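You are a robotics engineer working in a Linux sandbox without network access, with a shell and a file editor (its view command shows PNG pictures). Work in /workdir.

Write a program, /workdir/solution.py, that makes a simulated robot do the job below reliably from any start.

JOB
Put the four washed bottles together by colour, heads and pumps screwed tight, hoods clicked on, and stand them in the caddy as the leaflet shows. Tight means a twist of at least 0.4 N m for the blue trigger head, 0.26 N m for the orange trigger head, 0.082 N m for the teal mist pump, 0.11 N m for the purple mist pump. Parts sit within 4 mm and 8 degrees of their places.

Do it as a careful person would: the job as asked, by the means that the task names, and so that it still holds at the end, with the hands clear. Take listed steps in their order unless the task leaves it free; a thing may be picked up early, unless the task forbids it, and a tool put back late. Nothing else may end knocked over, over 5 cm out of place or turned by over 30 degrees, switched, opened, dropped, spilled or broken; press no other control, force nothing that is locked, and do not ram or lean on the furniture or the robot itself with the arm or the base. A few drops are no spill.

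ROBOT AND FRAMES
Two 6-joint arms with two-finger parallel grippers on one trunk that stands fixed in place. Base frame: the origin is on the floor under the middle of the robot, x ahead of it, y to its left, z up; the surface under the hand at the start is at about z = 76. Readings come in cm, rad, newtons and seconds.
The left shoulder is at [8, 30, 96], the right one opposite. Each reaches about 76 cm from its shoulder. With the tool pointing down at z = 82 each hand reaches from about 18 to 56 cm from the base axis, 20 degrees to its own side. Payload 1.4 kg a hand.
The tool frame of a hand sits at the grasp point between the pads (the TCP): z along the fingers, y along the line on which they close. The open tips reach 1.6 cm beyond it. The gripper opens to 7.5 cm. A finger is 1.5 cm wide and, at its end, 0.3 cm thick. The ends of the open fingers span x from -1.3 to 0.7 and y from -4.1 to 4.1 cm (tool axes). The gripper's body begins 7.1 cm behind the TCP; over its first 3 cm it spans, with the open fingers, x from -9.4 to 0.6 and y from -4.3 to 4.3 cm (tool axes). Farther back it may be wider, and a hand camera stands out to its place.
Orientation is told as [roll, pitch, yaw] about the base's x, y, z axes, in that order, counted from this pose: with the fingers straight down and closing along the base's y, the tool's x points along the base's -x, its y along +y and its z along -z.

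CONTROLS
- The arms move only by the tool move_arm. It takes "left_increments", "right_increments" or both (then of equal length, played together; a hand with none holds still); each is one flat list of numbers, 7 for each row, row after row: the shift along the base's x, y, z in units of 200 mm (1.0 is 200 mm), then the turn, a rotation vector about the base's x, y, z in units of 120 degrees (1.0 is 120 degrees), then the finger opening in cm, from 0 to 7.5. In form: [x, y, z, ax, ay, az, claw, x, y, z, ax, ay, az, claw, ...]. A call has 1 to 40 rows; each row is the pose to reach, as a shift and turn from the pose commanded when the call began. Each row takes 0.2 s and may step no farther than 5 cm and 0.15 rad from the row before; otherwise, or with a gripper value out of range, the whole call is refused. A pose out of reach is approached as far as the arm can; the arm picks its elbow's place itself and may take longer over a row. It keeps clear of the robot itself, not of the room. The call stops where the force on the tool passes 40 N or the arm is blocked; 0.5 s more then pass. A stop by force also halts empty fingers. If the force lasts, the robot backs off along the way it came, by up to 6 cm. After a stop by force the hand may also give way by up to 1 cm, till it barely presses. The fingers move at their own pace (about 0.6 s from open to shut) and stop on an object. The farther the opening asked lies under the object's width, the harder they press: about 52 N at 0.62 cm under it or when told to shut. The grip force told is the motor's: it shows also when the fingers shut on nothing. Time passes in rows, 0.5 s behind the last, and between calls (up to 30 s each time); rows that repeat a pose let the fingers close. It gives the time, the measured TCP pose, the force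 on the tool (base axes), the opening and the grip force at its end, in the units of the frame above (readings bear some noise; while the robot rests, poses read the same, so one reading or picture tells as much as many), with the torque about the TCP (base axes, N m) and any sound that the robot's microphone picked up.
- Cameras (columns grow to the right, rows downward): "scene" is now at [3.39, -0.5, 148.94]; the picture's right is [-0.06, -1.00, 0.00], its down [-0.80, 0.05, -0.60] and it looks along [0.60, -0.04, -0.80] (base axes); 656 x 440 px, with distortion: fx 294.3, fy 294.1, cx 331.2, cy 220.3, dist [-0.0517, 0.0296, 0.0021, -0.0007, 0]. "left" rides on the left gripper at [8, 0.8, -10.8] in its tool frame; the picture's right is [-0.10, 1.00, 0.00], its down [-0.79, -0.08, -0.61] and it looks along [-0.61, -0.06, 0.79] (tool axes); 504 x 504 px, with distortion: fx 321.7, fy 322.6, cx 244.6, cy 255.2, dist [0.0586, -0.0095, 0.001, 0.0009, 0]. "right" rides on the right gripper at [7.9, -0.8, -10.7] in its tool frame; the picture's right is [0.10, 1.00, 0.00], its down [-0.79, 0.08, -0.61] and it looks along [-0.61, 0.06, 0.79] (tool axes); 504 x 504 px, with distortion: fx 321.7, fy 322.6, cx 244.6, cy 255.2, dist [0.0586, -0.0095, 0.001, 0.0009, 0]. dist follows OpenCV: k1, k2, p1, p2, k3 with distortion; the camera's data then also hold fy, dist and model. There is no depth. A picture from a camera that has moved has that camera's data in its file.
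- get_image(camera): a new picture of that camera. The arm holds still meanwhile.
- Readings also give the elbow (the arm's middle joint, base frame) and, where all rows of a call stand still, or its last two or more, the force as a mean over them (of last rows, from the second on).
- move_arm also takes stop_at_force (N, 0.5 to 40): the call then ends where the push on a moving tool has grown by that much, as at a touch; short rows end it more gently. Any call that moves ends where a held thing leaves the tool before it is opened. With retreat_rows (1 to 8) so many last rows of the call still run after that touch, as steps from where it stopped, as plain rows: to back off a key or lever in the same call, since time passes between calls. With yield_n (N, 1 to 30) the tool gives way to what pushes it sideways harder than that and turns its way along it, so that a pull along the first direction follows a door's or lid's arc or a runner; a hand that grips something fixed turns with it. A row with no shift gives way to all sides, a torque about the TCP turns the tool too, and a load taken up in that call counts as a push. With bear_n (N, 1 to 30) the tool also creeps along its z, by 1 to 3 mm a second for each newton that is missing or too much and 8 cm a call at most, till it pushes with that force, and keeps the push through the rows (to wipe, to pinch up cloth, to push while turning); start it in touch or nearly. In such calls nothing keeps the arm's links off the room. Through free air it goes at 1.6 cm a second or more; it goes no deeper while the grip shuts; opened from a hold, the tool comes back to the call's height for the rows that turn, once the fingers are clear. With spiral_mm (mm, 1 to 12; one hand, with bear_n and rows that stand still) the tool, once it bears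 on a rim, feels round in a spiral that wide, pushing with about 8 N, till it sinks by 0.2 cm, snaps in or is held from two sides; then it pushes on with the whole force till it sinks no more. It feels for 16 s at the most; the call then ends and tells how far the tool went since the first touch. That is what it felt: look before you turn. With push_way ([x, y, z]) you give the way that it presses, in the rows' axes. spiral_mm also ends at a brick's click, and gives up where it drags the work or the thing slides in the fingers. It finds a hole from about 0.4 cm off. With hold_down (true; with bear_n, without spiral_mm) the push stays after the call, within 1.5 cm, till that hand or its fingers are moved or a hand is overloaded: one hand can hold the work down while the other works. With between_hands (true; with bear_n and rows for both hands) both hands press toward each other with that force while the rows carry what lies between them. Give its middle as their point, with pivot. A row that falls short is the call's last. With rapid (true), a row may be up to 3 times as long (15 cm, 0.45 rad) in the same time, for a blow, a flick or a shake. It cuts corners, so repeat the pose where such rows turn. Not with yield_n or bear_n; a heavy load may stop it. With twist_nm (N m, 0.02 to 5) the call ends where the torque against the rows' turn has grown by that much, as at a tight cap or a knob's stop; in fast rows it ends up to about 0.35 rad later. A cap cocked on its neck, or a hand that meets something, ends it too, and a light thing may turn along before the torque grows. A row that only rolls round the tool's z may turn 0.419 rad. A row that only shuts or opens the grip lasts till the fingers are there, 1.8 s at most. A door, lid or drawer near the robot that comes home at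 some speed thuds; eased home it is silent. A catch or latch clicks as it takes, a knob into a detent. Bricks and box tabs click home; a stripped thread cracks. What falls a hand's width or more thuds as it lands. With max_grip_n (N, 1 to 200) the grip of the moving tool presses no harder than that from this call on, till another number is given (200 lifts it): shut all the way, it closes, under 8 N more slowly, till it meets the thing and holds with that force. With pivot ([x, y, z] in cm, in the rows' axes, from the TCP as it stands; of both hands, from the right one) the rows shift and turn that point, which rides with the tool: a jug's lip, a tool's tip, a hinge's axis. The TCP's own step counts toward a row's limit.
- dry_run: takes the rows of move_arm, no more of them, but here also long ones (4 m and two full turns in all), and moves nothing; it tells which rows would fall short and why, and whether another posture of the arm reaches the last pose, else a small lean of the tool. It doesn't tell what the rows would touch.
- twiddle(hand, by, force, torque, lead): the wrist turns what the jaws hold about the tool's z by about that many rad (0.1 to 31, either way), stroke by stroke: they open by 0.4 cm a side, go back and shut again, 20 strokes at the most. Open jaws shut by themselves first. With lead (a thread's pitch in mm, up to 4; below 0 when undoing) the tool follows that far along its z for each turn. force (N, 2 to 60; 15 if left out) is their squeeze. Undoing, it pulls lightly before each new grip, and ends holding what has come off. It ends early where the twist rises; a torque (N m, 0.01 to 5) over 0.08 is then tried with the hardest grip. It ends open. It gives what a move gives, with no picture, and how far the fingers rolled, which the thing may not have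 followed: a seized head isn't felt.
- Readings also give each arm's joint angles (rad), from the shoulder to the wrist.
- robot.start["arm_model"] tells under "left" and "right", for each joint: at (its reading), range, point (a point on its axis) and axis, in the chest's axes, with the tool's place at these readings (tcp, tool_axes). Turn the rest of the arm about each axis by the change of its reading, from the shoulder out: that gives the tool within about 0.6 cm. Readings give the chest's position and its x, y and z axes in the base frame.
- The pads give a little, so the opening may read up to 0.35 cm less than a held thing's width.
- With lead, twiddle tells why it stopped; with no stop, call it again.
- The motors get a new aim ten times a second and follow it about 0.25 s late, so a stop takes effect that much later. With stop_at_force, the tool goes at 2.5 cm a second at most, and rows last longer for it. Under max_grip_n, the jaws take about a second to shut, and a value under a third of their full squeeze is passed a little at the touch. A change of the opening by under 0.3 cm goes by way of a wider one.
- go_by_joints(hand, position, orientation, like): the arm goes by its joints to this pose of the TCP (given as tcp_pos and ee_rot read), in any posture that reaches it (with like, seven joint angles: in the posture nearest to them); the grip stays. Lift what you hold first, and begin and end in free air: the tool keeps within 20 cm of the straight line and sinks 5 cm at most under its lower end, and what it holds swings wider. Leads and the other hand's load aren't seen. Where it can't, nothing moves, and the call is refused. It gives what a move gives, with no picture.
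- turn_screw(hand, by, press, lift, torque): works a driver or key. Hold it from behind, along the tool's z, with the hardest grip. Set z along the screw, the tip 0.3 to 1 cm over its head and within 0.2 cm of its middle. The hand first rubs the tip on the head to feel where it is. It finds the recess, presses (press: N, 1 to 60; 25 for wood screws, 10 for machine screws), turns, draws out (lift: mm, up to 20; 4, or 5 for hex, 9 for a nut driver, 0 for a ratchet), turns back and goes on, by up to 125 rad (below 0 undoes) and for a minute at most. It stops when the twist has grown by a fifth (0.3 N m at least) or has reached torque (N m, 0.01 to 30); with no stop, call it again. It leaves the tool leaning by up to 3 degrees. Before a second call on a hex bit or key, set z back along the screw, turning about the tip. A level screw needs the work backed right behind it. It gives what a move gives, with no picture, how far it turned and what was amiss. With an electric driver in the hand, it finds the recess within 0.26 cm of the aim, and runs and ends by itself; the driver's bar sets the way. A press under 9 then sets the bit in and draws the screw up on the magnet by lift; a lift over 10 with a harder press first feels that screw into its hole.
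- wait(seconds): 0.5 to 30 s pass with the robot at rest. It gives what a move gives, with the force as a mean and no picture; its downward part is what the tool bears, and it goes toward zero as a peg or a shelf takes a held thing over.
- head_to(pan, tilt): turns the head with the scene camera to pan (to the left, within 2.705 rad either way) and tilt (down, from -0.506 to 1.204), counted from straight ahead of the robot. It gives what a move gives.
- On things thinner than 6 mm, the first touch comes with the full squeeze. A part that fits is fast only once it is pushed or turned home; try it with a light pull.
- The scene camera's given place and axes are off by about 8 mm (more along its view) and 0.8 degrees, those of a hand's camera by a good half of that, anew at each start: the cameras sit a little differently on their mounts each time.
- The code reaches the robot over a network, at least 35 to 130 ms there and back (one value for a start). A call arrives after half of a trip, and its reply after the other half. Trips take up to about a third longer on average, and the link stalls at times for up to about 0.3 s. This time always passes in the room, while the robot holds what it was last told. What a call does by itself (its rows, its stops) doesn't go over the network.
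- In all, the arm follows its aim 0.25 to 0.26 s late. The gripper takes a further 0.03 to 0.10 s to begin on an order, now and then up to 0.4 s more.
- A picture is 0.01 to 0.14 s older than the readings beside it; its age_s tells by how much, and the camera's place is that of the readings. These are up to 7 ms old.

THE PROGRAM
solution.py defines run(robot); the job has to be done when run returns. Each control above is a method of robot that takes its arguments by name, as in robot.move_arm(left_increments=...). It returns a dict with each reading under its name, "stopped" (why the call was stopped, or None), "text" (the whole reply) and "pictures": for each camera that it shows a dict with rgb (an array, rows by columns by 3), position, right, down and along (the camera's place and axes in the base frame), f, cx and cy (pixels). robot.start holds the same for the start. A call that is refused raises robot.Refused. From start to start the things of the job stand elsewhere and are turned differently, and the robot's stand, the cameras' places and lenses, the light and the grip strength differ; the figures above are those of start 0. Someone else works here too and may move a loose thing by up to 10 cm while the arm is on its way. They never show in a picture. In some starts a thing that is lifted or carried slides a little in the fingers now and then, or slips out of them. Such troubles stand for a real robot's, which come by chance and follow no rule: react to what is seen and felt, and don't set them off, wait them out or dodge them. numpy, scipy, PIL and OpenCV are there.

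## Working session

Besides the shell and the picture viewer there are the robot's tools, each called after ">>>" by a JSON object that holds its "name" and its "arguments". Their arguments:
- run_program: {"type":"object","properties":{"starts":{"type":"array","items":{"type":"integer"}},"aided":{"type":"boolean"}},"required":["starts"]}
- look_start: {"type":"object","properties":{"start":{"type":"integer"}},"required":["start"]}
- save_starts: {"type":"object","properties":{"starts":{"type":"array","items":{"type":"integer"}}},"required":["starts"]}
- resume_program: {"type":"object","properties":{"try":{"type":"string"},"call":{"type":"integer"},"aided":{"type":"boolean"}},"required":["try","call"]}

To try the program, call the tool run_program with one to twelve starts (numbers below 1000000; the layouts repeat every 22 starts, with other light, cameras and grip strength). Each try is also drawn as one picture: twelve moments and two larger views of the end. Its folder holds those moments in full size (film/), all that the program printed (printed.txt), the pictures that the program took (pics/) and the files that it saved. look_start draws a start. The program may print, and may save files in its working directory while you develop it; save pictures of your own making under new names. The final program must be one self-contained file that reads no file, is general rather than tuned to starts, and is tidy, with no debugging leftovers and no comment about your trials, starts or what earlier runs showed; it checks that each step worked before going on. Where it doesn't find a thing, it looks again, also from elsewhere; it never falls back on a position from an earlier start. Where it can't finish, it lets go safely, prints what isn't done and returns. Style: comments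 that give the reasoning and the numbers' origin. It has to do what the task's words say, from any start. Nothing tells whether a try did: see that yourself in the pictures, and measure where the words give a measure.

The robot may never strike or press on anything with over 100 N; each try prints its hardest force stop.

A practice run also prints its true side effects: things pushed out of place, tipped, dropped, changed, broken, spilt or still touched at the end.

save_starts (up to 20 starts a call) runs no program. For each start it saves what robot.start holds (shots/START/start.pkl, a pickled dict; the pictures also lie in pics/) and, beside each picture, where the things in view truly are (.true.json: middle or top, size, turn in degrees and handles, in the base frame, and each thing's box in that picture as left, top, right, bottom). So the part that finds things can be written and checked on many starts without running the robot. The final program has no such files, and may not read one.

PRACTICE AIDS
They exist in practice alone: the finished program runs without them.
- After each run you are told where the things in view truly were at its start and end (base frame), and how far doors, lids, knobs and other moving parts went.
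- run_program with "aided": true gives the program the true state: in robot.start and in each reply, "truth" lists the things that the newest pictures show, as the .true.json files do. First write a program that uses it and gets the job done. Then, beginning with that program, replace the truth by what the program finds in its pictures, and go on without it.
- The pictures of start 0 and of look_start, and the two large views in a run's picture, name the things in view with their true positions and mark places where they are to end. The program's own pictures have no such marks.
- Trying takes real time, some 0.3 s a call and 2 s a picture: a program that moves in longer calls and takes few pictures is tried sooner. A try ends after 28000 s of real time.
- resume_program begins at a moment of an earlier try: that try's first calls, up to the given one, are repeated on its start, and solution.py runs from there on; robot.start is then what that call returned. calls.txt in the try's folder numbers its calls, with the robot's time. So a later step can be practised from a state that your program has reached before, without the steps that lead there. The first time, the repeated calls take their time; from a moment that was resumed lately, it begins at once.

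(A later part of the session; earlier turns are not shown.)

```bash
cd /workdir; cat src/h_hands.py src/i_shift.py src/j_screw.py src/k_job.py
```

```text
# ---------------------------------------------------------------------------------------------
# Taking a thing and setting it down. A picture before each touch and after each grasp puts the
# thing's pose right as that hand sees it, so that what is left of the arm's error cancels.
# ---------------------------------------------------------------------------------------------

def creep(cell, arm, T, force=20):
    """A straight move among things. Joint friction alone reads as up to 15 N."""
    stopped = cell.line(arm, T, stop_at_force=force)
    if stopped:
        raise Failed(f'the {arm.hand} hand met something: {stopped}')


def touch_down(cell, arm, force):
    """Sinks till the hand presses down with that force."""
    cell.move(arm, [[0] * 6] * 4, bear_n=force, push_way=[0, 0, -1])


def approach(cell, arm, thing, tool, opening):
    """Brings the fingers to BACK short of tool, a pose in the thing's frame. It looks from farther
    off first, in case someone has moved the thing to where the hand is going."""
    park(cell, cell.other(arm))
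    T = thing.pose @ tool
    hovers = arm.posture(np.array([shifted(backed(T, back), rise * UP)
                                   for back, rise in ((10, 4), (12, 1), (7, 5), (9, 0), (4, 4), (BACK, 0))]))
    gap = np.min([clearance(arm, hovers, o, surroundings(cell, arm)) for o in (opening, arm.opening)], 0)
    travel(cell, arm, hovers[np.argmax(np.minimum(gap, 0.8) * (leeway(hovers) > 0.04))])
    cell.jaws(arm, opening)
    see_resting(cell, arm, thing, look(cell, arm))
    travel(cell, arm, arm.posture(backed(thing.pose @ tool, BACK)))
    arm.refuge = arm.pose
    see_resting(cell, arm, thing, look(cell, arm))


def come_in(cell, arm, T):
    """The joints' friction is the same all along a straight way, so the hand settles on the way in."""
    cell.line(arm, backed(T, BACK - 1))
    cell.line(arm, backed(T, 2.4))
    cell.settle(arm, backed(T, 2.4))
    creep(cell, arm, T)
    cell.settle(arm, T, 0.12)


def grasp(cell, thing, pick):
    arm = pick.arm
    cell.note('pick', thing, pick)
    approach(cell, arm, thing, pick.tool, pick.opening)
    T = thing.pose @ pick.tool
    if room(arm, T[None], np.array([pick.opening]), np.array([pick.width]), 0, FIXTURES + cell.loose(thing))[0] < 0:
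        raise Failed(f'the {thing} lies otherwise than it seemed')
    arm.pick = pick
    come_in(cell, arm, T)
    # Shutting centres the thing between the pads.
    grip = inv(arm.pose) @ thing.pose
    cell.jaws(arm, 0)
    if not -0.45 < arm.opening - pick.width < 0.25:
        thing.missing = True
        raise Failed(f'the fingers missed the {thing}')
    arm.held, arm.grip, arm.refuge = thing, pose((grip - inv(pick.tool))[:3, 3] * [1, 0, 1]) @ inv(pick.tool), None
    arm.locate()


def take(cell, thing, pick):
    arm = pick.arm
    grasp(cell, thing, pick)
    creep(cell, arm, shifted(arm.pose, pick.lift * UP), 25)
    # A tube is too thin to show in the fingers' opening.
    if not see_held(cell, arm, look(cell, arm)) and pick.what == 'tube':
        arm.held, thing.missing = None, True
        raise Failed(f'the fingers missed the {thing}')


def let_go(cell, arm):
    thing, arm.held = arm.held, None
    arm.refuge = backed(arm.pose, BACK)
    cell.jaws(arm, arm.pick.opening)
    arm.pick = None
    cell.line(arm, backed(arm.pose, BACK))
    see_resting(cell, arm, thing, look(cell, arm))


def bring(cell, arm, goal, drop, base=None):
    """Takes what is held to drop over the goal, which may be a place on another thing, the base.
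    Returns the tool's pose for the goal itself."""
    goal = inv(base.pose) @ goal if base else goal

    def tool():
        return (base.pose if base else HOME) @ goal @ inv(arm.grip)
    park(cell, cell.other(arm))
    travel(cell, arm, arm.posture(shifted(tool(), (drop + 0.5) * UP)))
    arm.refuge = arm.pose
    for _ in range(3):
        view = look(cell, arm)
        seen = see_held(cell, arm, view)
        if base:
            see_resting(cell, arm, base, view)
            if not seen:
                raise Failed(f'the {arm.held} does not show in the fingers')
        foot = arm.held.shape.low[2] * UP  # the point that goes in first
        error = at(tool() @ arm.grip, foot) - at(arm.held.pose, foot)
        cell.settle(arm, shifted(tool(), drop * UP), point=at(arm.grip, foot))
        if norm(error[:2]) < 0.8:
            break
    return tool()


def put_down(cell, arm, goal, drop):
    T = bring(cell, arm, goal, drop)
    creep(cell, arm, shifted(T, 0.6 * UP))
    cell.settle(arm, shifted(T, 0.5 * UP), 0.15)
    creep(cell, arm, shifted(T, 0.1 * UP))
    touch_down(cell, arm, 3)
    let_go(cell, arm)


def set_aside(cell, arm, goal=None):
    """Sets down what is held: where it serves the goal, else where it rests well, else anyhow."""
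    def choices():
        onward = stopovers(cell, arm.held, goal)
        yield onward
        yield stopovers(cell, arm.held, onward if goal else None)
        yield stopovers(cell, arm.held)
        yield Goal(on_mat(cell, arm.held, 4000, RNG.uniform([50, -180], [130, 180], (500, 2)))[0], 3)
    place = next((p for p in (find_place(cell, arm, c) for c in choices()) if p is not None), None)
    if place is None:
        raise Failed(f'no place to set the {arm.held} down')
    put_down(cell, arm, place, 3)


def fetch(cell, thing, goal):
    """Gets a thing into a hand that can set it at the goal. Returns that arm and the pose to use."""
    for _ in range(14):
        arm = cell.holder(thing)
        if arm:
            place = find_place(cell, arm, goal)
            if place is not None and arm.pick.what != 'tube':
                return arm, place
            set_aside(cell, arm, goal)
            continue
        inspect(cell, thing)
        pick, direct = find_route(cell, thing, goal)
        if not pick:
            work_free(cell, thing)
            continue
        take(cell, thing, pick)
        if not direct:
            put_down(cell, pick.arm, pick.goal, 3)
    raise Failed(f'no grasp takes the {thing} where it has to go')


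def work_free(cell, thing):
    raise Failed(f'the {thing} cannot be taken')


# ---------------------------------------------------------------------------------------------
# Screwing. A bottle on the mat just spins along, and beside the upper hand there is no room for
# a second one down there. So one stroke on the mat starts the thread, and the rest is done in
# the air, with the other hand round the bottle.
# ---------------------------------------------------------------------------------------------

TIGHT = {'blue': 0.4, 'orange': 0.26, 'teal': 0.082, 'purple': 0.11}  # N m, from the job
AIR_STROKE = 2.4


def stand_ready(cell, bottle):
    """Stands a bottle where a hand can work on it from straight above."""
    stays, poses, merits = stations(cell, bottle)
    if not stays:
        put_down(cell, *fetch(cell, bottle, Goal(turned(poses, 12), 3, np.repeat(merits, 12))), 3)


def on_neck(closure, bottle):
    T = inv(bottle.pose) @ closure.pose
    return bottle.standing and norm(T[:2, 3]) < 0.5 and abs(T[2, 3] - LOOSE[closure.kinds[0]]) < 0.7 and T[2, 2] > 0.98


def insert(cell, closure, bottle):
    """Feeds a pump's or head's tube into the neck till the collar rests on it."""
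    stand_ready(cell, bottle)
    kind = closure.kinds[0]
    drop = BODIES[bottle.colour][2] + 0.7 + TUBE[kind] - LOOSE[kind]  # the tube's tip 0.7 over the lip
    arm, goal = fetch(cell, closure, Goal(turned(bottle.pose @ pose(LOOSE[kind] * UP), 48), drop, twisting=2))
    goal = inv(bottle.pose) @ goal
    T = bring(cell, arm, bottle.pose @ goal, drop, bottle)
    for height in (drop - 2.5, 1.4):
        creep(cell, arm, shifted(T, height * UP))
        view = look(cell, arm)
        see_held(cell, arm, view)
        see_resting(cell, arm, bottle, view)
        axis = inv(bottle.pose) @ closure.pose
        lip = at(axis, (BODIES[bottle.colour][2] - axis[2, 3]) * UP)
        if norm(lip[:2]) > BODIES[bottle.colour][1]:
            raise Failed(f'the tube of the {closure} missed the neck')
        T = bottle.pose @ goal @ inv(arm.grip)
        cell.settle(arm, shifted(T, (height - 0.3) * UP), point=arm.grip[:3, 3])
    creep(cell, arm, shifted(T, 0.2 * UP))
    touch_down(cell, arm, 4)
    if not on_neck(closure, bottle):
        raise Failed(f'the {closure} does not sit on its neck')


def turn(cell, arm, by, speed=1.0, **options):
    """Turns what is held clockwise about its own axis."""
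    angles = np.linspace(0, by, int(abs(by) / 0.05) + 2)[1:]
    return cell.follow(arm, arm.posture(arm.held.pose @ spin(2, -angles) @ inv(arm.grip)), speed, **options)


def turning_room(arm, thing, tool, obstacles):
    """How far back and how far on an arm can turn a standing thing with that grasp."""
    found = []
    for way in (-1, 1):
        q = arm.posture(thing.pose @ spin(2, -way * np.arange(1, 44) * 0.1) @ tool)
        free = (leeway(q) > 0.1) & (clearance(arm, q, 3.0, obstacles) > 0.4)
        found.append(0.1 * np.argmin(np.r_[free, False]))
    return found


def twisting_pick(cell, thing, bottle):
    """A grasp from straight above that can turn a pump or head through the longest stroke."""
    # The collar sinks as it is screwed on, so the fingertips keep that much farther off the shoulder.
    others = FIXTURES + cell.loose(thing, bottle)
    obstacles, found = others + [(bottle.shape, shifted(bottle.pose, 0.6 * UP))] * (thing is not bottle), []
    for arm in cell.free_arms():
        grasps = Grasps(thing.shape, thing.pose, 3000, Goal(thing.pose, 3, from_above=True))
        grasps.keep(grasps.twists)
        for pick in find_picks(arm, thing.shape, thing.pose, 3, obstacles, grasps)[:12]:
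            back, on = turning_room(arm, thing, pick.tool, others)
            found.append((pick.merit + 3 * min(back + on, MAT_STROKE) + 0.3 * on, pick))
    if not found:
        raise Failed(f'no hand reaches the {thing} from above')
    return max(found, key=lambda f: f[0])[1]


def start_thread(cell, closure, bottle):
    """Turns a pump or head that sits on its neck till the bottle hangs from it."""
    arm, kind, obstacles = cell.holder(closure), closure.kinds[0], FIXTURES + cell.loose(closure, bottle)
    if arm and not (arm.pick.twists and sum(turning_room(arm, closure, inv(arm.grip), obstacles)) > 2.8):
        return let_go(cell, arm)
    if not arm:
        pick = twisting_pick(cell, closure, bottle)
        grasp(cell, closure, pick)
        arm = pick.arm
        see_held(cell, arm, look(cell, arm))
    for force in (10, 14, 18):
        back, on = turning_room(arm, closure, inv(arm.grip), obstacles)
        back = min(back, max(MAT_STROKE - on, 0))
        arm.refuge = None
        turn(cell, arm, -back)
        touch_down(cell, arm, 5)
        turn(cell, arm, min(back + on, MAT_STROKE), bear_n=force, push_way=[0, 0, -1])
        down, standing = arm.pose, closure.pose @ pose(-LOOSE[kind] * UP)
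        creep(cell, arm, shifted(down, 3 * UP))
        view, supports = cell.hand_view(arm), []
        see_held(cell, arm, view)
        blockers = [(s, T, 0.03) for s, T in FURNITURE + cell.loose(bottle)]
        for bottle.pose in (closure.pose @ pose(-STARTED[kind] * UP), standing):
            level(bottle)
            cover = without_spin(bottle, spread(0.15, 0.7))
            supports.append(Fit([view], [(bottle.shape, bottle.pose)], bottle.middle, cover, blockers, 3).support)
        cell.note('text', 'hanging, standing', supports)
        if supports[0] > max(supports[1], 0.7):
            bottle.kinds += (kind,)
            cell.things.remove(closure)
            arm.held, arm.grip = bottle, arm.grip @ pose(-STARTED[kind] * UP)
            return arm.locate()
        arm.refuge = shifted(down, (TUBE[kind] + 1.5) * UP)
        see_resting(cell, arm, bottle, view)
        creep(cell, arm, pose(bottle.pose[:3, 3] + (LOOSE[kind] + 0.3) * UP, closure.pose[:3, :3]) @ inv(arm.grip))
    raise Failed(f'the thread of the {closure} does not take')


def find_meeting(cell, arm):
    """A pose in the air for the held bottle, at the start of a stroke, and a Pick for the other
    hand, such that both hands have room all through the stroke."""
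    other, shape, count = cell.other(arm), arm.held.shape, 20000
    places = RNG.uniform([26, -20, 81], [46, 20, 94], (count, 3))
    T = unrolled(arm, arm.base @ pose(places, rot(RNG.normal(0, 0.25, (count, 3)) * [1, 1, 0])), arm.grip)
    sweep = spin(2, np.linspace(AIR_STROKE, -AIR_STROKE, 7) / 2) @ inv(arm.grip)
    ease = leeway(arm.posture(T[:, None] @ sweep[::2])).min(1)
    T, ease = T[ease > 0.2], ease[ease > 0.2]
    grasps = Grasps(shape, pose(99 * UP), 20000, handles=['body'])
    height, lean = grasps.tool[:, 2, 3], np.arccos(-grasps.tool[:, 2, 2])
    grasps.keep((height > 2) & (height < 4.5) & (lean > 80 * DEG) & (grasps.merit > grasps.merit.max() - 0.2))
    i, k = RNG.integers(len(T), size=60000), RNG.integers(len(grasps.tool), size=60000)
    tools = T[i] @ grasps.tool[k]
    ease = np.minimum(ease[i], np.minimum(*(leeway(other.posture(backed(tools, back))) for back in (0, 7))))
    obstacles, best = FIXTURES + cell.loose(arm.held), None
    for j in np.argsort(-np.minimum(ease, 0.4) - T[i, 2, 2])[:60]:
        holding = other.posture(np.array([backed(tools[j], back) for back in (0, 3.5, 7)]))
        turning = arm.posture(T[i[j]] @ sweep)
        gap = min(clearance(other, holding, FULL_OPEN, obstacles + arm.shapes(turning[0])).min(),
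                  clearance(arm, turning, arm.opening, obstacles + other.shapes(holding[0], FULL_OPEN)).min(),
                  gaps(carry(T[i[j]], shape.skin(0.7)), obstacles, 2).min())
        if ease[j] > 0.1 and (best is None or gap > best[0] + 0.2):
            best = gap, j
    if best is None or best[0] < 0.8:
        raise Failed('no room for both hands at the bottle')
    pick = Pick(other, grasps, k[best[1]], 0, 0)
    pick.tool, pick.opening = spin(2, -AIR_STROKE / 2) @ pick.tool, FULL_OPEN
    return T[i[best[1]]] @ spin(2, AIR_STROKE / 2), pick


def tighten(cell, bottle):
    """Screws a started pump or head home while the other hand holds the bottle."""
    arm = cell.holder(bottle)
    if not (arm and arm.pick.twists):
        stand_ready(cell, bottle)
        pick = twisting_pick(cell, bottle, bottle)
        take(cell, bottle, pick)
        arm = pick.arm
    other = cell.other(arm)
    start, pick = find_meeting(cell, arm)
    park(cell, other)
    cell.jaws(other, FULL_OPEN)
    travel(cell, arm, arm.posture(start @ inv(arm.grip)))
    see_held(cell, arm, cell.hand_view(arm))
    travel(cell, other, other.posture(backed(bottle.pose @ pick.tool, 6.5)))
    start, view = arm.pose, cell.hand_view(other)
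    doubt = spread(0.2, 1) + other.doubt(other.q, bottle.middle) + arm.doubt(arm.q, bottle.middle)
    if not refit(cell, bottle, [view], 2 * doubt, 4):
        raise Failed(f'the {other.hand} hand does not see the {bottle}')
    other.pick, other.refuge = pick, other.pose
    come_in(cell, other, bottle.pose @ pick.tool)
    screw_home(cell, arm, start, pick.width)
    bottle.tight = True
    arm.grip = arm.grip @ pose((STARTED[bottle.kinds[1]] - SEAT[bottle.kinds[1]]) * UP)
    retreat(cell, other)
    park(cell, other)


def screw_home(cell, arm, start, width):
    """The twist rises over the thread's last 30 degrees and then meets a hard stop. It is read to
    some 0.1 N m, so the aim lies well above what the job asks. The holding hand grips only so hard
    that it slips at a little more (at 0.47 times force times width), which spares the thread."""
    other = cell.other(arm)
    aim = 1.5 * TIGHT[arm.held.colour] + 0.2
    for _ in range(8):
        cell.jaws(other, 0, (aim + 0.25) / (0.47 * width / 100))
        if abs(other.opening - width + 0.1) > 0.4:
            raise Failed(f'the {other.hand} hand missed the {arm.held}')
        done, careful, reached = 0.0, 0, 0
        while done < AIR_STROKE - 0.1:
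            before = arm.pose
            if careful:
                stopped = turn(cell, arm, 0.05)
            else:
                stopped = turn(cell, arm, AIR_STROKE - done, 0.7, twist_nm=0.22)
            done += max(norm(rotvec(arm.pose[:3, :3] @ before[:3, :3].T)), 0.04)
            twist = (arm.torque - other.torque) @ arm.held.pose[:3, 2] / 2
            cell.note('text', f'twist {twist:.2f} done {done:.2f}')
            careful = 3 if stopped or twist > 0.2 else max(careful - 1, 0)
            reached = reached + 1 if twist > aim else 0
            if reached == 2:
                return
        cell.jaws(other, FULL_OPEN)
        turn(cell, arm, -norm(rotvec(arm.pose[:3, :3] @ start[:3, :3].T)))
        cell.settle(arm, start, 0.15, at(arm.grip, 3 * UP))
    raise Failed(f'the {arm.held} does not come tight')


# ---------------------------------------------------------------------------------------------
# The job
# ---------------------------------------------------------------------------------------------

def click_on(cell, hood, bottle):
    """Presses a hood over its pump till it is heard to snap, which takes 8 to 10 N."""
    stand_ready(cell, bottle)
    arm, goal = fetch(cell, hood, Goal(turned(bottle.pose @ pose(HOOD_SEAT * UP)), 2.5, from_above=True))
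    T = bring(cell, arm, goal, 2.5, bottle)
    cell.heard = ''
    creep(cell, arm, shifted(T, 1.0 * UP))
    cell.settle(arm, shifted(T, 0.8 * UP))
    for force in (6, 12, 16, 22):
        touch_down(cell, arm, force)
        if 'snap' in cell.heard:
            bottle.kinds += ('hood',)
            cell.things.remove(hood)
            arm.held = bottle
            return let_go(cell, arm)
    raise Failed(f'the {hood} does not click on')


def place_in_caddy(bottle):
    """The leaflet shows both nozzles pointing to the left."""
    return pose([0, HOLES[bottle.colour][0], CADDY_FLOOR]) @ spin(2, np.pi / 2)


def stowed(bottle):
    """The job allows 4 mm and 8 degrees. A hole leaves its bottle only 1 mm of play, so one that
    looks down in it is in its place; the nozzle's turn is seen to about 2 degrees."""
    T = inv(place_in_caddy(bottle)) @ bottle.pose
    return norm(T[:3, 3]) < 0.6 and T[2, 2] > np.cos(5 * DEG) and (bottle.round or T[0, 0] > np.cos(5 * DEG))


def stow(cell, bottle):
    T, drop = place_in_caddy(bottle), CADDY_TOP - CADDY_FLOOR + 0.9
    put_down(cell, *fetch(cell, bottle, Goal(turned(T) if bottle.round else T, drop)), drop)
    if not stowed(bottle):
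        raise Failed(f'the {bottle} does not stand right in the caddy')


def next_step(cell, colour):
    """What is to be done next for one colour: a description, the function and its things."""
    bottle, closure, hood = (cell.part(colour, kind) for kind in ('body', CLOSURE[colour], 'hood'))
    for thing in filter(None, (bottle, closure, hood)):
        if thing.missing:
            return f'find the {thing}', give_up, thing
    if closure:
        return f'screw the {closure} on', start_thread if on_neck(closure, bottle) else insert, closure, bottle
    if not bottle.tight:
        return f'tighten the {colour} {CLOSURE[colour]}', tighten, bottle
    if hood:
        return f'click the {hood} on', click_on, hood, bottle
    if cell.holder(bottle) or not stowed(bottle):
        return f'stand the {bottle} in the caddy', stow, bottle


def give_up(_, thing):
    raise Failed(f'the {thing} is nowhere to be seen')


def get_ready(cell):
    """Raises the hands out of the head's view, and finds the furniture and the hand cameras' places."""
    for arm in cell.arms.values():
        cell.line(arm, shifted(arm.pose, max(0, 97.5 - arm.pose[2, 3]) * UP), 1)
        cell.follow(arm, densely([arm.q, PARKED]))
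    for pan, tilt in ((None, None), (0, 0.9), (-0.3, 0.9), (0.3, 0.9), (0, 0.65)):
        if pan is not None:
            cell.read(cell.robot.head_to(pan=pan, tilt=tilt))
        if cell.find_kit():
            break
    else:
        raise Failed('the caddy is nowhere to be seen')
    for arm in cell.arms.values():
        any(cell.find_fingers(arm) for _ in range(3))


def work(cell):
    """Takes the colours in the leaflet's order, pumps before heads. After three failures with one
    it goes on to the others and comes back, since one thing may lie in another's way."""
    failures, in_a_row, checked = dict.fromkeys(CLOSURE, 0), 0, False
    while True:
        left = [colour for colour in CLOSURE if failures[colour] < 12 and next_step(cell, colour)]
        if checked and not left:
            return
        colour = min(left, key=lambda c: failures[c] // 3, default=None)
        try:
            for arm in cell.arms.values():
                retreat(cell, arm) if in_a_row else None
                if arm.held and (arm.held.colour != colour or in_a_row > 1):
                    set_aside(cell, arm)
            if colour:
                find_missing(cell)
                what, step, *things = next_step(cell, colour) or (None, None)
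                cell.note('text', 'STEP', what)
                step and step(cell, *things)
            else:
                look_over(cell)
            in_a_row, checked = 0, not colour
        except Failed as reason:
            print(f'{reason}; trying again')
            cell.note('text', 'FAILED', reason)
            in_a_row += 1
            for c in [colour] if colour else failures:
                failures[c] += 1
            checked = in_a_row > 40


def look_over(cell):
    """A last look at the caddy, with the hands clear afterwards."""
    view = look_at(cell, cell.free_arms(), area((-3, 3), (-13, 13)) + 6 * UP, 30)
    for bottle in cell.things if view else ():
        if not bottle.missing and stowed(bottle):
            level(bottle)
            bottle.missing = not refit(cell, bottle, [view], resting(bottle, 0.15, 3), least=0.55)
    park(cell, *cell.arms.values())


def run(robot):
    cell = Cell(robot)
    try:
        get_ready(cell)
        survey(cell, cell.things, overview(cell))
        work(cell)
    except Failed as reason:
        print(reason)
    undone = [step[0] for step in (next_step(cell, colour) for colour in CLOSURE) if step]
    print('Not done: ' + ', '.join(undone) if undone else 'All four bottles stand finished in the caddy.')
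```

```bash
cd /workdir; cat src/g_sight.py; cat dev/drv.py dev/fs.py dev/w1.py dev/lib.py solution.py
```

```text
# ---------------------------------------------------------------------------------------------
# Looking for things
# ---------------------------------------------------------------------------------------------

def look_at(cell, arms, points, distance, earlier=(), without=()):
    """A picture of points from about that distance, by whichever of arms shows most of them from
    a side that the earlier views have not. None if no hand can get there."""
    target, count, found = points.mean(0), 8000, []
    blockers = FURNITURE + cell.loose(*without)
    for arm in arms:
        ways = at(spin(2, RNG.uniform(-np.pi, np.pi, count)) @ spin(1, RNG.uniform(0.2, 1.25, count)), UP)
        far = distance * RNG.uniform(0.85, 1.4, count)
        # The camera aims below the target, which so stays above the fingers in the picture.
        cameras = (pose(target + far[:, None] * ways, swing(UP, -ways))
                   @ spin(2, RNG.uniform(-np.pi, np.pi, count)) @ spin(0, RNG.uniform(-0.45, -0.1, count)))
        postures = arm.posture(cameras @ inv(arm.mount))
        novelty = np.min([angle(ways, v.pose[:3, 3] - target) for v in earlier] + [np.ones(count)], 0)
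        merits = novelty - far / distance - 0.1 * norm(postures - arm.q, axis=1) + np.minimum(leeway(postures), 0.3)
        usable = (leeway(postures) > 0.12) & (above_bench(cameras @ inv(arm.mount), arm.opening) > (18 if cell.wary else 3))
        chosen = np.flatnonzero(usable)
        chosen = chosen[np.argsort(-merits[chosen] - RNG.uniform(0, 0.5, len(chosen)))[:80]]
        for i in chosen[clearance(arm, postures[chosen], arm.opening, surroundings(cell, arm)) > 1.5] if len(chosen) else ():
            eye, local = cameras[i, :3, 3], carry(inv(cameras[i]), points)
            slope = local[:, :2] / local[:, 2:]
            seen = (abs(slope) < 0.7).all(1) & (slope[:, 1] < 0.35)
            for shape, T in blockers + fingers(cameras[i] @ inv(arm.mount), arm.opening):
                seen &= shape.entry(T, eye, points - eye) > 1
            found.append((merits[i] + 3 * seen.mean(), arm, postures[i]))
    for _, arm, posture in sorted(found, key=lambda f: -f[0])[:3]:
        try:
            park(cell, cell.other(arm))
            travel(cell, arm, posture)
            return cell.hand_view(arm)
        except Failed:
            continue


def area(xs, ys):
    return box(np.linspace(*xs, 7), np.linspace(*ys, 7), [MAT_TOP + 1.5])


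# Directions spread evenly over the sphere, along a spiral that advances by the golden angle.
SIDES = at(spin(2, 2.39996 * np.arange(160)) @ spin(1, np.arccos(np.linspace(-0.994, 0.994, 160))), UP)


@lru_cache(None)
def looks(shape):
    """How a shape looks from each of SIDES: 56 points spread over what shows, whether each is
    white rather than coloured, and the area shown in cm2. A bottle's label counts as white."""
    middle, size = (shape.low + shape.high) / 2, norm(shape.high - shape.low) / 2
    grid, found = box(*[np.linspace(-size, size, 60)] * 2, [-300]), []
    for side in SIDES:
        eye, rays = middle + 300 * side, grid @ swing(UP, side).T
        entries = np.array([solid.entry(eye, rays, -0.04) for solid in shape.solids])
        hits = np.flatnonzero(entries.min(0) < np.inf)
        i = hits[np.linspace(0, len(hits) - 1, 56).astype(int)]
        points, solids = eye + entries[:, i].min(0)[:, None] * rays[i], entries[:, i].argmin(0)
        white = np.array([solid.paint not in HUES for solid in shape.solids])[solids]
        if shape.handles[0][0] == 'body':
            white |= abs(points[:, 2] / shape.solids[1].high[2] - 0.37) < 0.25
        found.append((points, white, len(hits) * (2 * size / 59) ** 2))
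    return [np.array(column) for column in zip(*found)]


class Evidence:
    """What each pixel of a view says for (up to 1) or against (down to -1) a part being there."""

    CELL = 3  # what lies behind a pixel is worked out for every third one

    def __init__(self, view, known):
        self.view, self.eye, self.maps = view, view.pose[:3, 3], {}
        v, u = np.mgrid[1:view.size[1]:self.CELL, 1:view.size[0]:self.CELL]
        self.rays, self.grid = view.rays(np.c_[u.ravel(), v.ravel()]), u.shape
        floor = (MAT_TOP - self.eye[2]) / np.minimum(self.rays[:, 2], -1e-3)
        points = self.eye + floor[:, None] * self.rays
        on_bench = within(points, (BENCH_X[0], BENCH_Y[0], 0), (BENCH_X[1], BENCH_Y[1], 99))
        plain = self.entry([(PUMP_RACK, HOME, 0.1), (HEAD_RACK, HOME, 0.1), (TRAY, TRAY_POSE, 0.1)])
        # Caddy, leaflet and clutter bear the job's colours too, and so may what lies beyond the bench.
        busy = self.entry([(s, T, 0.3) for s, T in [(CADDY, HOME), (LEAFLET, HOME)] + CLUTTER])
        self.trust = self.full(np.where((busy > plain) | (busy > floor) & on_bench, 1, 0.4))
        self.depth = np.minimum(plain, busy + 0.5)
        self.leave_out([(s, view.pose @ T, grow + 0.1) for s, T, grow in view.robot] + [(s, T, 0.25) for s, T in known])
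        # White shows where it is unlike the mat or the bench behind it.
        self.white = np.zeros_like(self.trust)
        for level in (MAT_TOP, BENCH_TOP):
            behind = self.full(on_bench & (ground(points) == level) & (self.depth == np.inf)) > 0
            if behind.sum() > 500:
                tints = view.tints[behind]
                nearer = norm(tints[:, :2] - np.median(tints[::7, :2], 0), axis=1) - norm(tints[:, :2], axis=1)
                self.white[behind] = np.minimum(np.maximum(nearer / 0.15, -0.8), 0.8 * ramp(tints[:, 2], -0.3, 0.1))

    def entry(self, shapes):
        return np.min([s.entry(T, self.eye, self.rays, grow) for s, T, grow in shapes], 0)

    def leave_out(self, shapes):
        self.depth[self.entry(shapes) < np.inf] = 0
        self.maps = {}

    def full(self, coarse):
        return cv2.resize(np.float32(coarse.reshape(self.grid)), tuple(self.view.size), interpolation=cv2.INTER_NEAREST)

    def map(self, colour):
        """For each pixel: the evidence for that colour, that for white, and how far one sees there."""
        if colour not in self.maps:
            own, coloured = self.view.paint(colour), np.max([self.view.paint(c) for c in HUES], 0)
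            # Another paint may be another thing in front, or a gleam, so it speaks less against this one.
            against = (1 - own) * (1 - 0.7 * np.maximum(coloured, self.white))
            values = np.dstack([own * self.trust - 0.7 * against, 0.5 * self.white * (1 - coloured) - 0.3 * own])
            self.maps[colour] = np.dstack([cv2.GaussianBlur(values, (0, 0), 1), np.where(self.view.lit, self.full(self.depth), 0)])
        return self.maps[colour]

    def rays_through(self, colour, count):
        """Rows of the eye and a ray through a random pixel of that colour."""
        value, _, front = np.moveaxis(self.map(colour), -1, 0)
        pixels = np.argwhere((value > 0.5) & (front > 0))[:, ::-1]
        pixels = pixels[RNG.integers(len(pixels), size=count)] if len(pixels) > 3 else pixels[:0]
        return np.c_[np.tile(self.eye, (len(pixels), 1)), self.view.rays(pixels)]

    def at(self, points, colour, white=False):
        """The evidence at points, and whether each is in sight."""
        uv, depth = self.view.project(points)
        values = lookup(self.map(colour), uv)
        seen = (depth < values[..., 2]) & (depth > 2) & (uv > 0).all(-1) & (uv < self.view.size).all(-1)
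        return np.where(white, values[..., 1], values[..., 0]) * seen, seen

    def of(self, thing, T):
        """For a thing at poses T: the evidence summed over its picture, that at its coloured points
        alone, and the number of these that are in sight."""
        towards = at(inv(T), self.eye) - thing.shape.centre
        points, white, size = (table[np.argmax(towards @ SIDES.T, -1)] for table in looks(thing.shape))
        values, seen = self.at(carry(T, points), thing.colour, white)
        return np.array([values.sum(-1) * size / np.maximum(norm(towards, axis=-1), 12),
                         (values * ~white).sum(-1), (seen & ~white).sum(-1)])


def weigh(evidences, thing, T):
    return sum(e.of(thing, T) for e in evidences)


def laid(shape, guesses):
    """Poses from rows of x, y, yaw, tilt, roll and a height, or 0 for lying on mat or bench."""
    x, y, yaw, tilt, roll, height = guesses.T
    T = pose(np.c_[x, y, 0 * x]) @ spin(2, yaw) @ spin(1, tilt) @ spin(2, roll)
    corners = carry(T, shape.corners[::3])
    T[:, 2, 3] = np.where(height > 0, height, (ground(corners) - corners[..., 2]).max(1))
    return T


def ways_to_rest(thing):
    """Each as the mean and spread of the tilt in degrees, the height (see laid; None for any), how
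    many poses of that kind are tried on the edges, and a handicap for the rarer kinds."""
    leaning = (90, 50, None, 6, 0.04)
    return {'body': [(0, 0, 0, 2, 0), (0, 0, CADDY_FLOOR, 1, 0.03), (95, 7, 0, 4, 0), leaning],
            'hood': [(0, 0, 0, 2, 0), (90, 0, 0, 3, 0.02), leaning],
            'pump': [(0, 0, PUMP_RACK.high[2], 1, 0), (100, 8, 0, 4, 0), (0, 0, MAT_TOP + LOOSE['pump'], 1, 0.01), leaning],
            'head': [(0, 0, HEAD_RACK.high[2], 2, 0), (98, 9, 0, 8, 0), (180, 0, 0, 2, 0.03),
                     (0, 0, MAT_TOP + LOOSE['head'], 2, 0.01), leaning]}[thing.kinds[0]]


def first_guesses(thing, evidences, way):
    """Random poses of one kind, each covering a pixel of the thing's colour."""
    tilt, loose, height, wanted, _ = way
    count = 60000 if height is None else 700 * wanted + 500
    eyes, rays = np.hsplit(np.vstack([e.rays_through(thing.colour, count // len(evidences)) for e in evidences]), 2)
    if height is None and len(rays):
        # With the height unknown, only spots count that have the colour in the other views too.
        spots = eyes + rays * (RNG.uniform(BENCH_TOP, 92, (len(rays), 1)) - eyes[:, 2:]) / rays[:, 2:]
        agreed = sum(e.at(spots, thing.colour)[0] for e in evidences) + RNG.uniform(0, 1.5, len(spots))
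        spots = np.tile(spots[np.argsort(-agreed)[:1500]], (6, 1))
    points, white, _ = looks(thing.shape)
    n, own = len(spots if height is None and len(rays) else rays), points[~white]
    roll = RNG.choice([-90, 90], n) + RNG.normal(0, loose, n)  # a head lies on its side
    guesses = np.c_[np.zeros((n, 2)), RNG.uniform(-np.pi, np.pi, n), RNG.normal(tilt, loose, n) * DEG, roll * DEG,
                    np.full(n, 1 if height is None else height)]
    if n:
        T = laid(thing.shape, guesses)
        points = (T[:, :3, :3] @ own[RNG.integers(len(own), size=n), :, None])[..., 0] + T[:, :3, 3]
        if height is None:
            guesses[:, [0, 1, 5]] += spots - points
        else:
            guesses[:, :2] = (eyes + rays * (points - eyes)[:, 2:] / rays[:, 2:] - points)[:, :2]
    return guesses


def candidates(thing, evidences, way, obstacles):
    """The likeliest poses of one kind by colour: the best first guesses, bettered by random steps."""
    shape, (tilt, loose, height, wanted, _) = thing.shape, way
    marks = np.array([[0, 0, 0], [3 * (not thing.round), 0, shape.high[2]]])

    def distinct(guesses, scores, count):
        best = np.argsort(-scores)[:1500]
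        chosen, guesses, scores, places = [], guesses[best], scores[best], carry(laid(shape, guesses[best]), marks)
        while len(chosen) < count and scores.max() > 0:
            chosen.append(scores.argmax())
            scores[norm(places - places[chosen[-1]], axis=2).max(1) < 0.15 * shape.high[2] + 0.6] = 0
        return guesses[chosen]

    guesses = first_guesses(thing, evidences, way)
    if not len(guesses):
        return []
    scores = weigh(evidences, thing, laid(shape, guesses))[0]
    for size, kept in ((1.2, 40), (1, 24), (0.8, 14), (0.6, 8), (0.5, 6), (0.4, 4), (0.3, 4), (0.2, 4)):
        guesses = distinct(guesses, scores, kept * wanted)
        if not len(guesses):
            return []
        steps = RNG.normal(size=(8 + 160 // kept, len(guesses), 6)) * size * [0.5, 0.5, 0.3, 0.2, 0.25, 0.6 * (height is None)]
        steps[0] = 0
        trials = guesses + steps
        trials[..., 3] = np.clip(trials[..., 3], (tilt - 2 * loose) * DEG, (tilt + 2 * loose) * DEG)
        scores = weigh(evidences, thing, laid(shape, trials.reshape(-1, 6)))[0].reshape(len(steps), -1)
        guesses, scores = trials[scores.argmax(0), np.arange(len(guesses))], scores.max(0)
    # What is raised or leans needs something to rest on, and nothing reaches deep into something else.
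    points = carry(laid(shape, guesses), shape.skin(1.0))
    if height != 0:
        scores[gaps(points, obstacles, 2, False).min(1) > 1.2] = 0
    if not height:
        scores[gaps(points, FURNITURE, 2).min(1) < -1] = 0
    return laid(shape, distinct(guesses, scores, wanted))


def search(cell, thing, evidences):
    """Colours propose poses, and edges choose among them. Leaves the thing at the best pose and
    returns True if that is convincing, else at the most colourful one, or at None."""
    views, found = [e.view for e in evidences], []
    blockers = [(s, T, 0.03) for s, T in FURNITURE + cell.loose(thing)]
    for way in ways_to_rest(thing):
        for guess in candidates(thing, evidences, way, FIXTURES + cell.loose(thing)):
            thing.pose = guess
            for shift, turn in ((0.4, 9), (0.3, 6), (0.2, 3)):
                cover = spread(shift, turn) if way[1] else resting(thing, shift, turn)
                sight = unit(thing.middle - views[-1].pose[:3, 3])  # along it, one view tells least
                cover[:3, :3] += np.outer(sight, sight) * (3 * shift) ** 2 * (way[2] is None)
                fit = Fit(views, [(thing.shape, thing.pose)], thing.middle, without_spin(thing, cover), blockers, 3)
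                thing.pose = fit.move @ thing.pose
                if fit.support < 0.7 - 0.03 * turn:
                    break
            score, agreed, seen = weigh(evidences, thing, thing.pose)
            enough = fit.count > 40 and seen > 12 and agreed > 0.2 * seen
            # A wrong pose matches one view more easily than several.
            single = sum(trace.share for trace in fit.traces) < 1
            found.append((fit.support * enough - way[4] - 0.06 * single, score, thing.pose))
        if found and max(f[0] for f in found) > 0.88:
            break
    # A right pose finds edges under 85 to 100 % of its outline, a wrong one under 75 % at most.
    sure = [f for f in found if f[0] > 0.78]
    cell.note('text', thing, 'search', len(views), np.sort([f[0] for f in found])[::-1][:3])
    thing.pose = (max(sure, key=lambda f: f[0]) if sure else max(found, key=lambda f: f[1], default=[None] * 3))[2]
    return bool(sure)


# The left and right half of the work. Then, for when nothing hints at a thing: the racks, behind
# the caddy, the tray, and the bench's far left, its two ends and its front edge.
AREAS = [area(*spans) for spans in (((-19, 22), (-8, 48)), ((-19, 14), (-46, -8)), ((0, 14), (-38, -14)), ((4, 15), (-16, 16)),
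                                    ((8, 34), (-70, -38)), ((12, 36), (6, 46)), ((-19, 10), (-72, -40)),
                                    ((-19, 14), (38, 60)), ((-19, -4), (-20, 20)))]


def overview(cell):
    """Views of everything, from above whatever may stand on the bench."""
    views, cell.wary = [cell.scene_view()], True
    for hand, points, distance in [('left', AREAS[0], 36)] * 2 + [('right', AREAS[1], 30)] * 2:
        views += filter(None, [look_at(cell, [cell.arms[hand]], points, distance, views)])
    cell.wary = False
    return views


def survey(cell, lost, views):
    """Finds the things in lost, first in the views given, then from as many further places as it
    takes. Those that stay unseen are left without a pose."""
    for thing in lost:
        thing.pose, thing.missing, thing.inspected = None, True, False
    lost, areas = sorted(lost, key=lambda t: -t.shape.high[2]), itertools.cycle(AREAS[2:])
    for count in range(16):
        # A thing may still be rolling or toppling, so a fresh view is not tied to old ones.
        evidences = [Evidence(view, cell.loose(*lost)) for view in views[-3 if count else 0:]]
        for recent in [evidences, evidences[-2:], evidences[-1:]][:min(count, 2) + 1]:
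            # What is found is left out of the evidence, which may clear the way for another part of its colour.
            colours = set(CLOSURE)
            while colours:
                tried, colours = [t for t in lost if t.colour in colours], set()
                for thing in tried:
                    hint = thing.pose if recent is not evidences else None
                    if search(cell, thing, recent):
                        lost.remove(thing)
                        thing.missing = False
                        colours.add(thing.colour)
                        for evidence in evidences:
                            evidence.leave_out([(thing.shape, thing.pose, 0.25)])
                    elif hint is not None:
                        thing.pose = hint
        if not lost:
            return
        thing = lost[count // 3 % len(lost)]
        if thing.pose is not None and count % 4 < 3:
            points, distance = carry(thing.pose, thing.shape.skin(1.5)), 21
        else:
            points, distance = next(areas), 26
        views = views + list(filter(None, [look_at(cell, cell.free_arms(), points, distance, views[-3:], lost)]))
    for thing in lost:
        thing.pose = None
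# development driver: logging, overlays, checkpoints
import lib
from lib import *
import traceback,contextlib
LOG=None
def P(*a):
    print(*a,file=LOG,flush=True)
class Logged:
    def __init__(s,robot,n=0): s.r=robot; s.start=robot.start; s.Refused=robot.Refused; s.n=n; s.truth={}; s.keep(robot.start); s.npic=0
    def keep(s,r):
        for o in r.get('truth') or []: s.truth[o['name']]=o
    def __getattr__(s,name):
        f=getattr(s.r,name)
        def call(**k):
            s.n+=1; r=f(**k); s.keep(r)
            if name=='get_image': s.npic+=1; P(f' #{s.n} pic {k["camera"]}'); return r
            hs=[h for h in SIDE if h+'_increments' in k or k.get('hand')==h]
            o={a:b for a,b in k.items() if 'incr' not in a}
            ex=[l for l in r['text'].split('\n') if not l.startswith(('left_','right_','chest','head pan','t:','left joints','right joints'))]
            P(f" #{s.n} t{r.get('t')} {name if name!='move_arm' else ''}",*[f"{h[0]} n{len(k.get(h+'_increments',[]))//7} p{r[h+'_tcp_pos']} F{r[h+'_ft_force']} T{r[h+'_torque']} o{r[h+'_opening']}/{r[h+'_grip_force']}" for h in hs],o or '',ex or '', 'STOP '+r['stopped'] if r.get('stopped') else '')
            return r
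        return call
NF=[0,0]
START=int(os.getcwd().split('start')[-1]) if 'start' in os.getcwd() else 0
def note(self,what,*args):
    if what=='text':
        P('  ',*args)
        if args[0]=='STEP': NF[1]+=1; P(f'   cpu {time.process_time():.0f}'); checkpoint(self,f's{NF[1]}',reply={k:v for k,v in self.reply.items() if k!='pictures'})
        return
    if what=='pick': return P('   PICK',args[0],desc(args[1],args[0].pose),*args[2:])
    thing,views,fit=args
    NF[0]+=1; T=fit.move@thing.pose
    st=step_between(thing.pose,T,thing.middle); tr=''
    if self.robot.truth:
        try:
            o=self.robot.truth[NAMES[thing.kinds[0]](thing.colour)]; sh=model(thing.colour,thing.kinds[:1],False)
            tr=f"TRUE err{at(T,(sh.low+sh.high)/2)-at(inv(kit_true(START)),o['centre'])} tilt{o.get('tilt')}"
        except KeyError: pass
    P(f'  fit{NF[0]} {thing} n{fit.count} sup{fit.support:.2f} d{st[:3]} r{(st[3:]/DEG).round(1)} -> {T[:3,3]} ax{T[:3,2]}',tr)
    ims=[]
    for v in views[:4]:
        uv,d=v.project(thing.middle[None]); w=float(np.clip(v.f/d[0]*(np.ptp(thing.shape.corners[:,2])+4),60,400)); sc=400/w
        try: im=overlay(v,[(thing.shape,T)],sc,(uv[0,0]-w/2,uv[0,1]-w/2,w,w),px=4)
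        except Exception: continue
        if im.size: ims.append(label(im,f'{NF[0]} #{self.robot.n} {thing} {fit.support:.2f}'))
    os.makedirs('fits',exist_ok=True)
    try: grid(ims,len(ims),f'fits/{NF[0]:03d}.jpg')
    except Exception: pass
Cell.note=note
def checkpoint(cell,name,**extra):
    st={k:v for k,v in vars(cell).items() if k not in('robot','reply','views')}
    pickle.dump((cell.robot.n,st,extra),open(f'cp_{name}.pkl','wb')); P(f'CHECKPOINT {name} call {cell.robot.n}')
def restore(robot,run,name):
    n,st,extra=pickle.load(open(f'/workdir/runs/{run}/cp_{name}.pkl','rb'))
    robot.n=n; cell=Cell(robot); vars(cell).update(st); cell.read(robot.start if 'left_opening' in robot.start else extra['reply']); return cell,extra
def main(work):
    def run(robot):
        global LOG
        LOG=open('log.txt','w'); t=time.process_time()
        try: work(Logged(robot))
        except Exception: P(traceback.format_exc()); print(traceback.format_exc()[-600:])
        P('cpu',time.process_time()-t)
    return run
def from_truth(cell):
    tr=cell.robot.truth; c=tr['purple mist pump']['centre']; K=pose([round((c[0]+4-44.5)/5)*5+44.5,round((c[1]+27)/5)*5,0]); cell.K=K
    for c in CLOSURE:
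        for k in ('body',CLOSURE[c])+(('hood',) if CLOSURE[c]=='pump' else ()):
            t=Thing(c,k); o=tr[NAMES[k](c)]; cell.things.append(t)
            if o.get('tilt',9)<2: t.pose=upright_pose(o,k,K)
def tru(cell,*things):
    for c,k in things:
        o=cell.robot.truth[NAMES[k](c)]; P('   TRUE',c,k,at(inv(cell.K),o['centre']),'yaw',o['yaw'],'tilt',o['tilt'],o['foot_top_z'])
# condensed log: steps, picks, failures and doubtful fits
import sys,re,glob
import numpy as np
def errs(l):
    m=re.search(r'TRUE err\[([^\]]*)\]',l); return np.array(m.group(1).split(),float) if m else np.zeros(3)
run=sys.argv[1]; a=int(sys.argv[2]) if len(sys.argv)>2 else 0; b=int(sys.argv[3]) if len(sys.argv)>3 else 99999; n=0; last=''
for l in open(f'/workdir/runs/{run}/log.txt'):
    m=re.match(r' #(\d+)',l)
    if m: n=int(m.group(1))
    if not a<=n<=b: continue
    l=l.rstrip(); out=None
    if re.match(r'  fit\d',l):
        sup=float(re.search(r'sup([\d.]+)',l).group(1))
        if sup<.8 or np.linalg.norm(errs(l)[:2])>.45: out=re.sub(r' +',' ',re.sub(r' r\[.*?\]','',l))
    elif m:
        if 'STOP' in l and 'torque grew' not in l: out='STOP '+l.split('STOP')[1][:90]
        elif 'heard' in l: out=re.search(r"heard[^']*",l).group(0)
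    elif not re.match(r'   (cpu|twist)|CHECK',l) and ' search ' not in l: out=re.sub(r' +',' ',l)
    if out and out!=last: print(n,out[:170]); last=out
from lib import *
def cp(s,name='surveyed',run=None):
    run=run or glob.glob(f'/workdir/runs/02[012]_start{s}')[0].split('/')[-1]
    n,st,extra=pickle.load(open(f'/workdir/runs/{run}/cp_{name}.pkl','rb'))
    cell=Cell(FakeRobot(s%22)); vars(cell).update(st); cell.read(extra['reply']); return cell,run
def agree(cell,view,thing,T):
    towards=at(inv(T),view.pose[:3,3])-thing.shape.centre
    points,white,_=(t[np.argmax(SIDES@towards)] for t in looks(thing.shape))
    points=carry(T,points[~white]); n=len(points)
    points=points[view.shows(points,[(s,A,.3) for s,A in FURNITURE+cell.loose(thing)+[(TRAY,TRAY_POSE)]])]
    return len(points)/n,len(points),lookup(view.paint(thing.colour),view.project(points)[0]).mean() if len(points) else 0
if __name__=='__main__':
  R=[];att=[]
  for s in range(22):
    if s==15: continue
    cell,run=cp(s); views,_=load_survey(run)
    for t in cell.things:
        if t.pose[2,2]<.9: att.append(f"{s}:{t.colour[0]}{t.kinds[0][:2]} t{np.degrees(np.arccos(t.pose[2,2])):.0f} r{np.degrees(np.arctan2(t.pose[2,1],-t.pose[2,0])):.0f} p{t.pose[:3,3].round(1)}")
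        for k,v in enumerate(views):
            sh,n,a=agree(cell,v,t,t.pose); u=RNG.uniform(0,7)
            if n>=8 and sh>.4:
                b=agree(cell,v,t,shifted(t.pose,3*np.array([np.cos(u),np.sin(u),0])))
                R.append((a,b[2],s,k,str(t),n,norm(v.pose[:3,3]-t.middle)))
  R.sort(); print(len(R)); [print(np.round(r[:2],2),*r[2:6],round(r[6])) for r in R[:14]]
  print(np.percentile([r[0] for r in R],[1,5,25,50]),np.percentile([r[1] for r in R],[25,50,75,90]))
  print('\n'.join(att))
# loads src/*.py into one namespace (as the final file will be)
import os
os.environ.setdefault('OPENBLAS_NUM_THREADS','1')
import glob,pickle,time,sys
for _f in sorted(glob.glob('/workdir/src/*.py')): exec(compile(open(_f).read(),_f,'exec'),globals())
from logs import load,grid,label
np.set_printoptions(precision=2,suppress=True,linewidth=170)
def overlay(v,parts,sc=1,crop=None,blockers=(),col=(0,255,0),px=3,im=None,gain=True):
    if im is None:
        g=min(2.2,200/np.percentile(v.rgb,97)) if gain else 1
        im=cv2.resize(np.clip(v.rgb[...,::-1]*max(g,1),0,255).astype(np.uint8),None,fx=sc,fy=sc,interpolation=cv2.INTER_CUBIC)
    if parts:
        t=Trace(v,parts,np.zeros(3),list(blockers),px)
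        for u in t.uv: cv2.circle(im,tuple(np.round(((u+.5)*sc-.5)*4).astype(int)),2 if sc<2 else 4,col,-1,cv2.LINE_AA,2)
    if crop is not None:
        x,y,w,h=[int(c*sc) for c in crop]; im=cv2.copyMakeBorder(im,2000,2000,2000,2000,0)[2000+y:2000+y+h,2000+x:2000+x+w].copy()
    return im
KITXY={}
for s in range(22):
    import json
    for c in ('scene','left','right'):
        for o in json.load(open(f'/workdir/shots/{s}/pics/000_{c}.true.json'))['things']:
            KITXY.setdefault(s,{})[o['name']]=o
TRUE=KITXY
def kit_true(s):
    c=TRUE[s%22]['purple mist pump']['centre']; return pose([round((c[0]+4-44.5)/5)*5+44.5,round((c[1]+27)/5)*5,0])
def ortho(v,K,origin,du,dv,w,h,res=10):
    u,t=np.meshgrid(np.arange(int(w*res))/res,np.arange(int(h*res))/res)
    P=np.array(origin)+u[...,None]*np.array(du)+t[...,None]*np.array(dv)
    uv,_=v.project(carry(K,P.reshape(-1,3)))
    return cv2.remap(v.rgb,uv.reshape(u.shape+(2,)).astype(np.float32),None,cv2.INTER_CUBIC)
def toolpose(s,h): return pose(s[h+'_tcp_pos'],Rotation.from_euler('xyz',s[h+'_ee_rot']).as_matrix())@TOOL_DOWN
def thing_pose(o):
    return pose(o['centre'])@spin(2,o['yaw']*DEG)
def regviews(name,s,pick=lambda l:True):
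    L=load(name); out,mounts=pickle.load(open(f'/workdir/runs/{name}/reg.pkl','rb')); K=kit_true(s); R=[]
    for i,l in enumerate(L):
        if i not in out or not pick(l): continue
        v=View(l['pic'],out[i][0]); v.i,v.log,v.tool,v.name=i,l,out[i][1],name
        if l['cam']!='scene':
            I=inv(mounts[l['cam']]); v.robot=[(x,A,.15) for x,A in fingers(I,l['state'][l['cam']+'_opening'])]+[(PALM,I,.3),(Shape([Solid(box((-9,1),(-12,12),(-9,-6.3)))]),I,0)]
        v.truth={o['name']:{**o,'centre':at(inv(K),o['centre'])} for o in list(TRUE[s%22].values())+list(l.get('truth') or []) if 'centre' in o}
        R.append(v)
    return R
NAMES={'body':lambda c:f"{c} {'sprayer' if c in('blue','orange') else 'mister'} body",'head':lambda c:f'{c} trigger head','pump':lambda c:f'{c} mist pump','hood':lambda c:f'{c} spray hood'}
def upright_pose(o,kind,K):
    c=at(inv(K),o['centre']); z=o['foot_top_z'][0]
    if kind in('body','hood'): return pose([c[0],c[1],ground(c) if z<76.8 else z])
    if kind=='pump': return pose([c[0],c[1],o['foot_top_z'][1]-3.2])
    T=pose([c[0],c[1],o['foot_top_z'][1]-5.3])@spin(2,np.pi+o['yaw']*DEG); return T@pose([-.6,0,0])
class FakeRobot:
    def __init__(s,start): s.start=pickle.load(open(f'/workdir/shots/{start}/start.pkl','rb'))
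def fake_cell(s):
    cell=Cell(FakeRobot(s)); K=kit_true(s); cell.arms={h:Arm(h,inv(K)) for h in SIDE}; cell.read(cell.reply)
    for a in cell.arms.values(): a.q=PARKED.copy(); a.locate()
    for t in cell.things:
        o=TRUE[s%22][NAMES[t.kinds[0]](t.colour)]
        if o.get('tilt',9)<2: t.pose=upright_pose(o,t.kinds[0],K)
    return cell
def getthing(cell,c,k): return [t for t in cell.things if t.colour==c and t.kinds[0]==k][0]
def desc(p,T):
    if p is None: return None
    f=lambda A:f"tilt{np.degrees(np.arccos(-A[2,2])):.0f} az{np.degrees(np.arctan2(A[1,2],A[0,2])):.0f} p{A[:3,3].round(1)} lw{leeway(p.arm.posture(A)):.2f}"
    return f"{p.arm.hand} {p.what} m{p.merit:.1f} op+{p.opening-p.width:.1f} z{p.tool[2,3]:.1f} | {f(T@p.tool)}"+(f" -> {f(p.goal@p.tool)}" if p.goal is not None else '')
def load_survey(run):
    views,truth=pickle.load(open(f'/workdir/runs/{run}/views.pkl','rb'))
    for v in views: v.tones=v.tones.astype(np.float32); v.rgb=v.rgb.astype(np.float32)
    return views,truth
def truth_err(th,T,s,truth=None):
    o=(truth or TRUE[s%22])[NAMES[th.kinds[0]](th.colour)]; K=kit_true(s); sh=model(th.colour,th.kinds[:1],False)
    c=at(T,(sh.low+sh.high)/2)-at(inv(K),o['centre']); return norm(c),np.degrees(np.arccos(np.clip(T[2,2],-1,1)))-o.get('tilt',0)
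import sys
sys.path.insert(0,'/workdir/dev')
from drv import *
run=main(lib.run)
```

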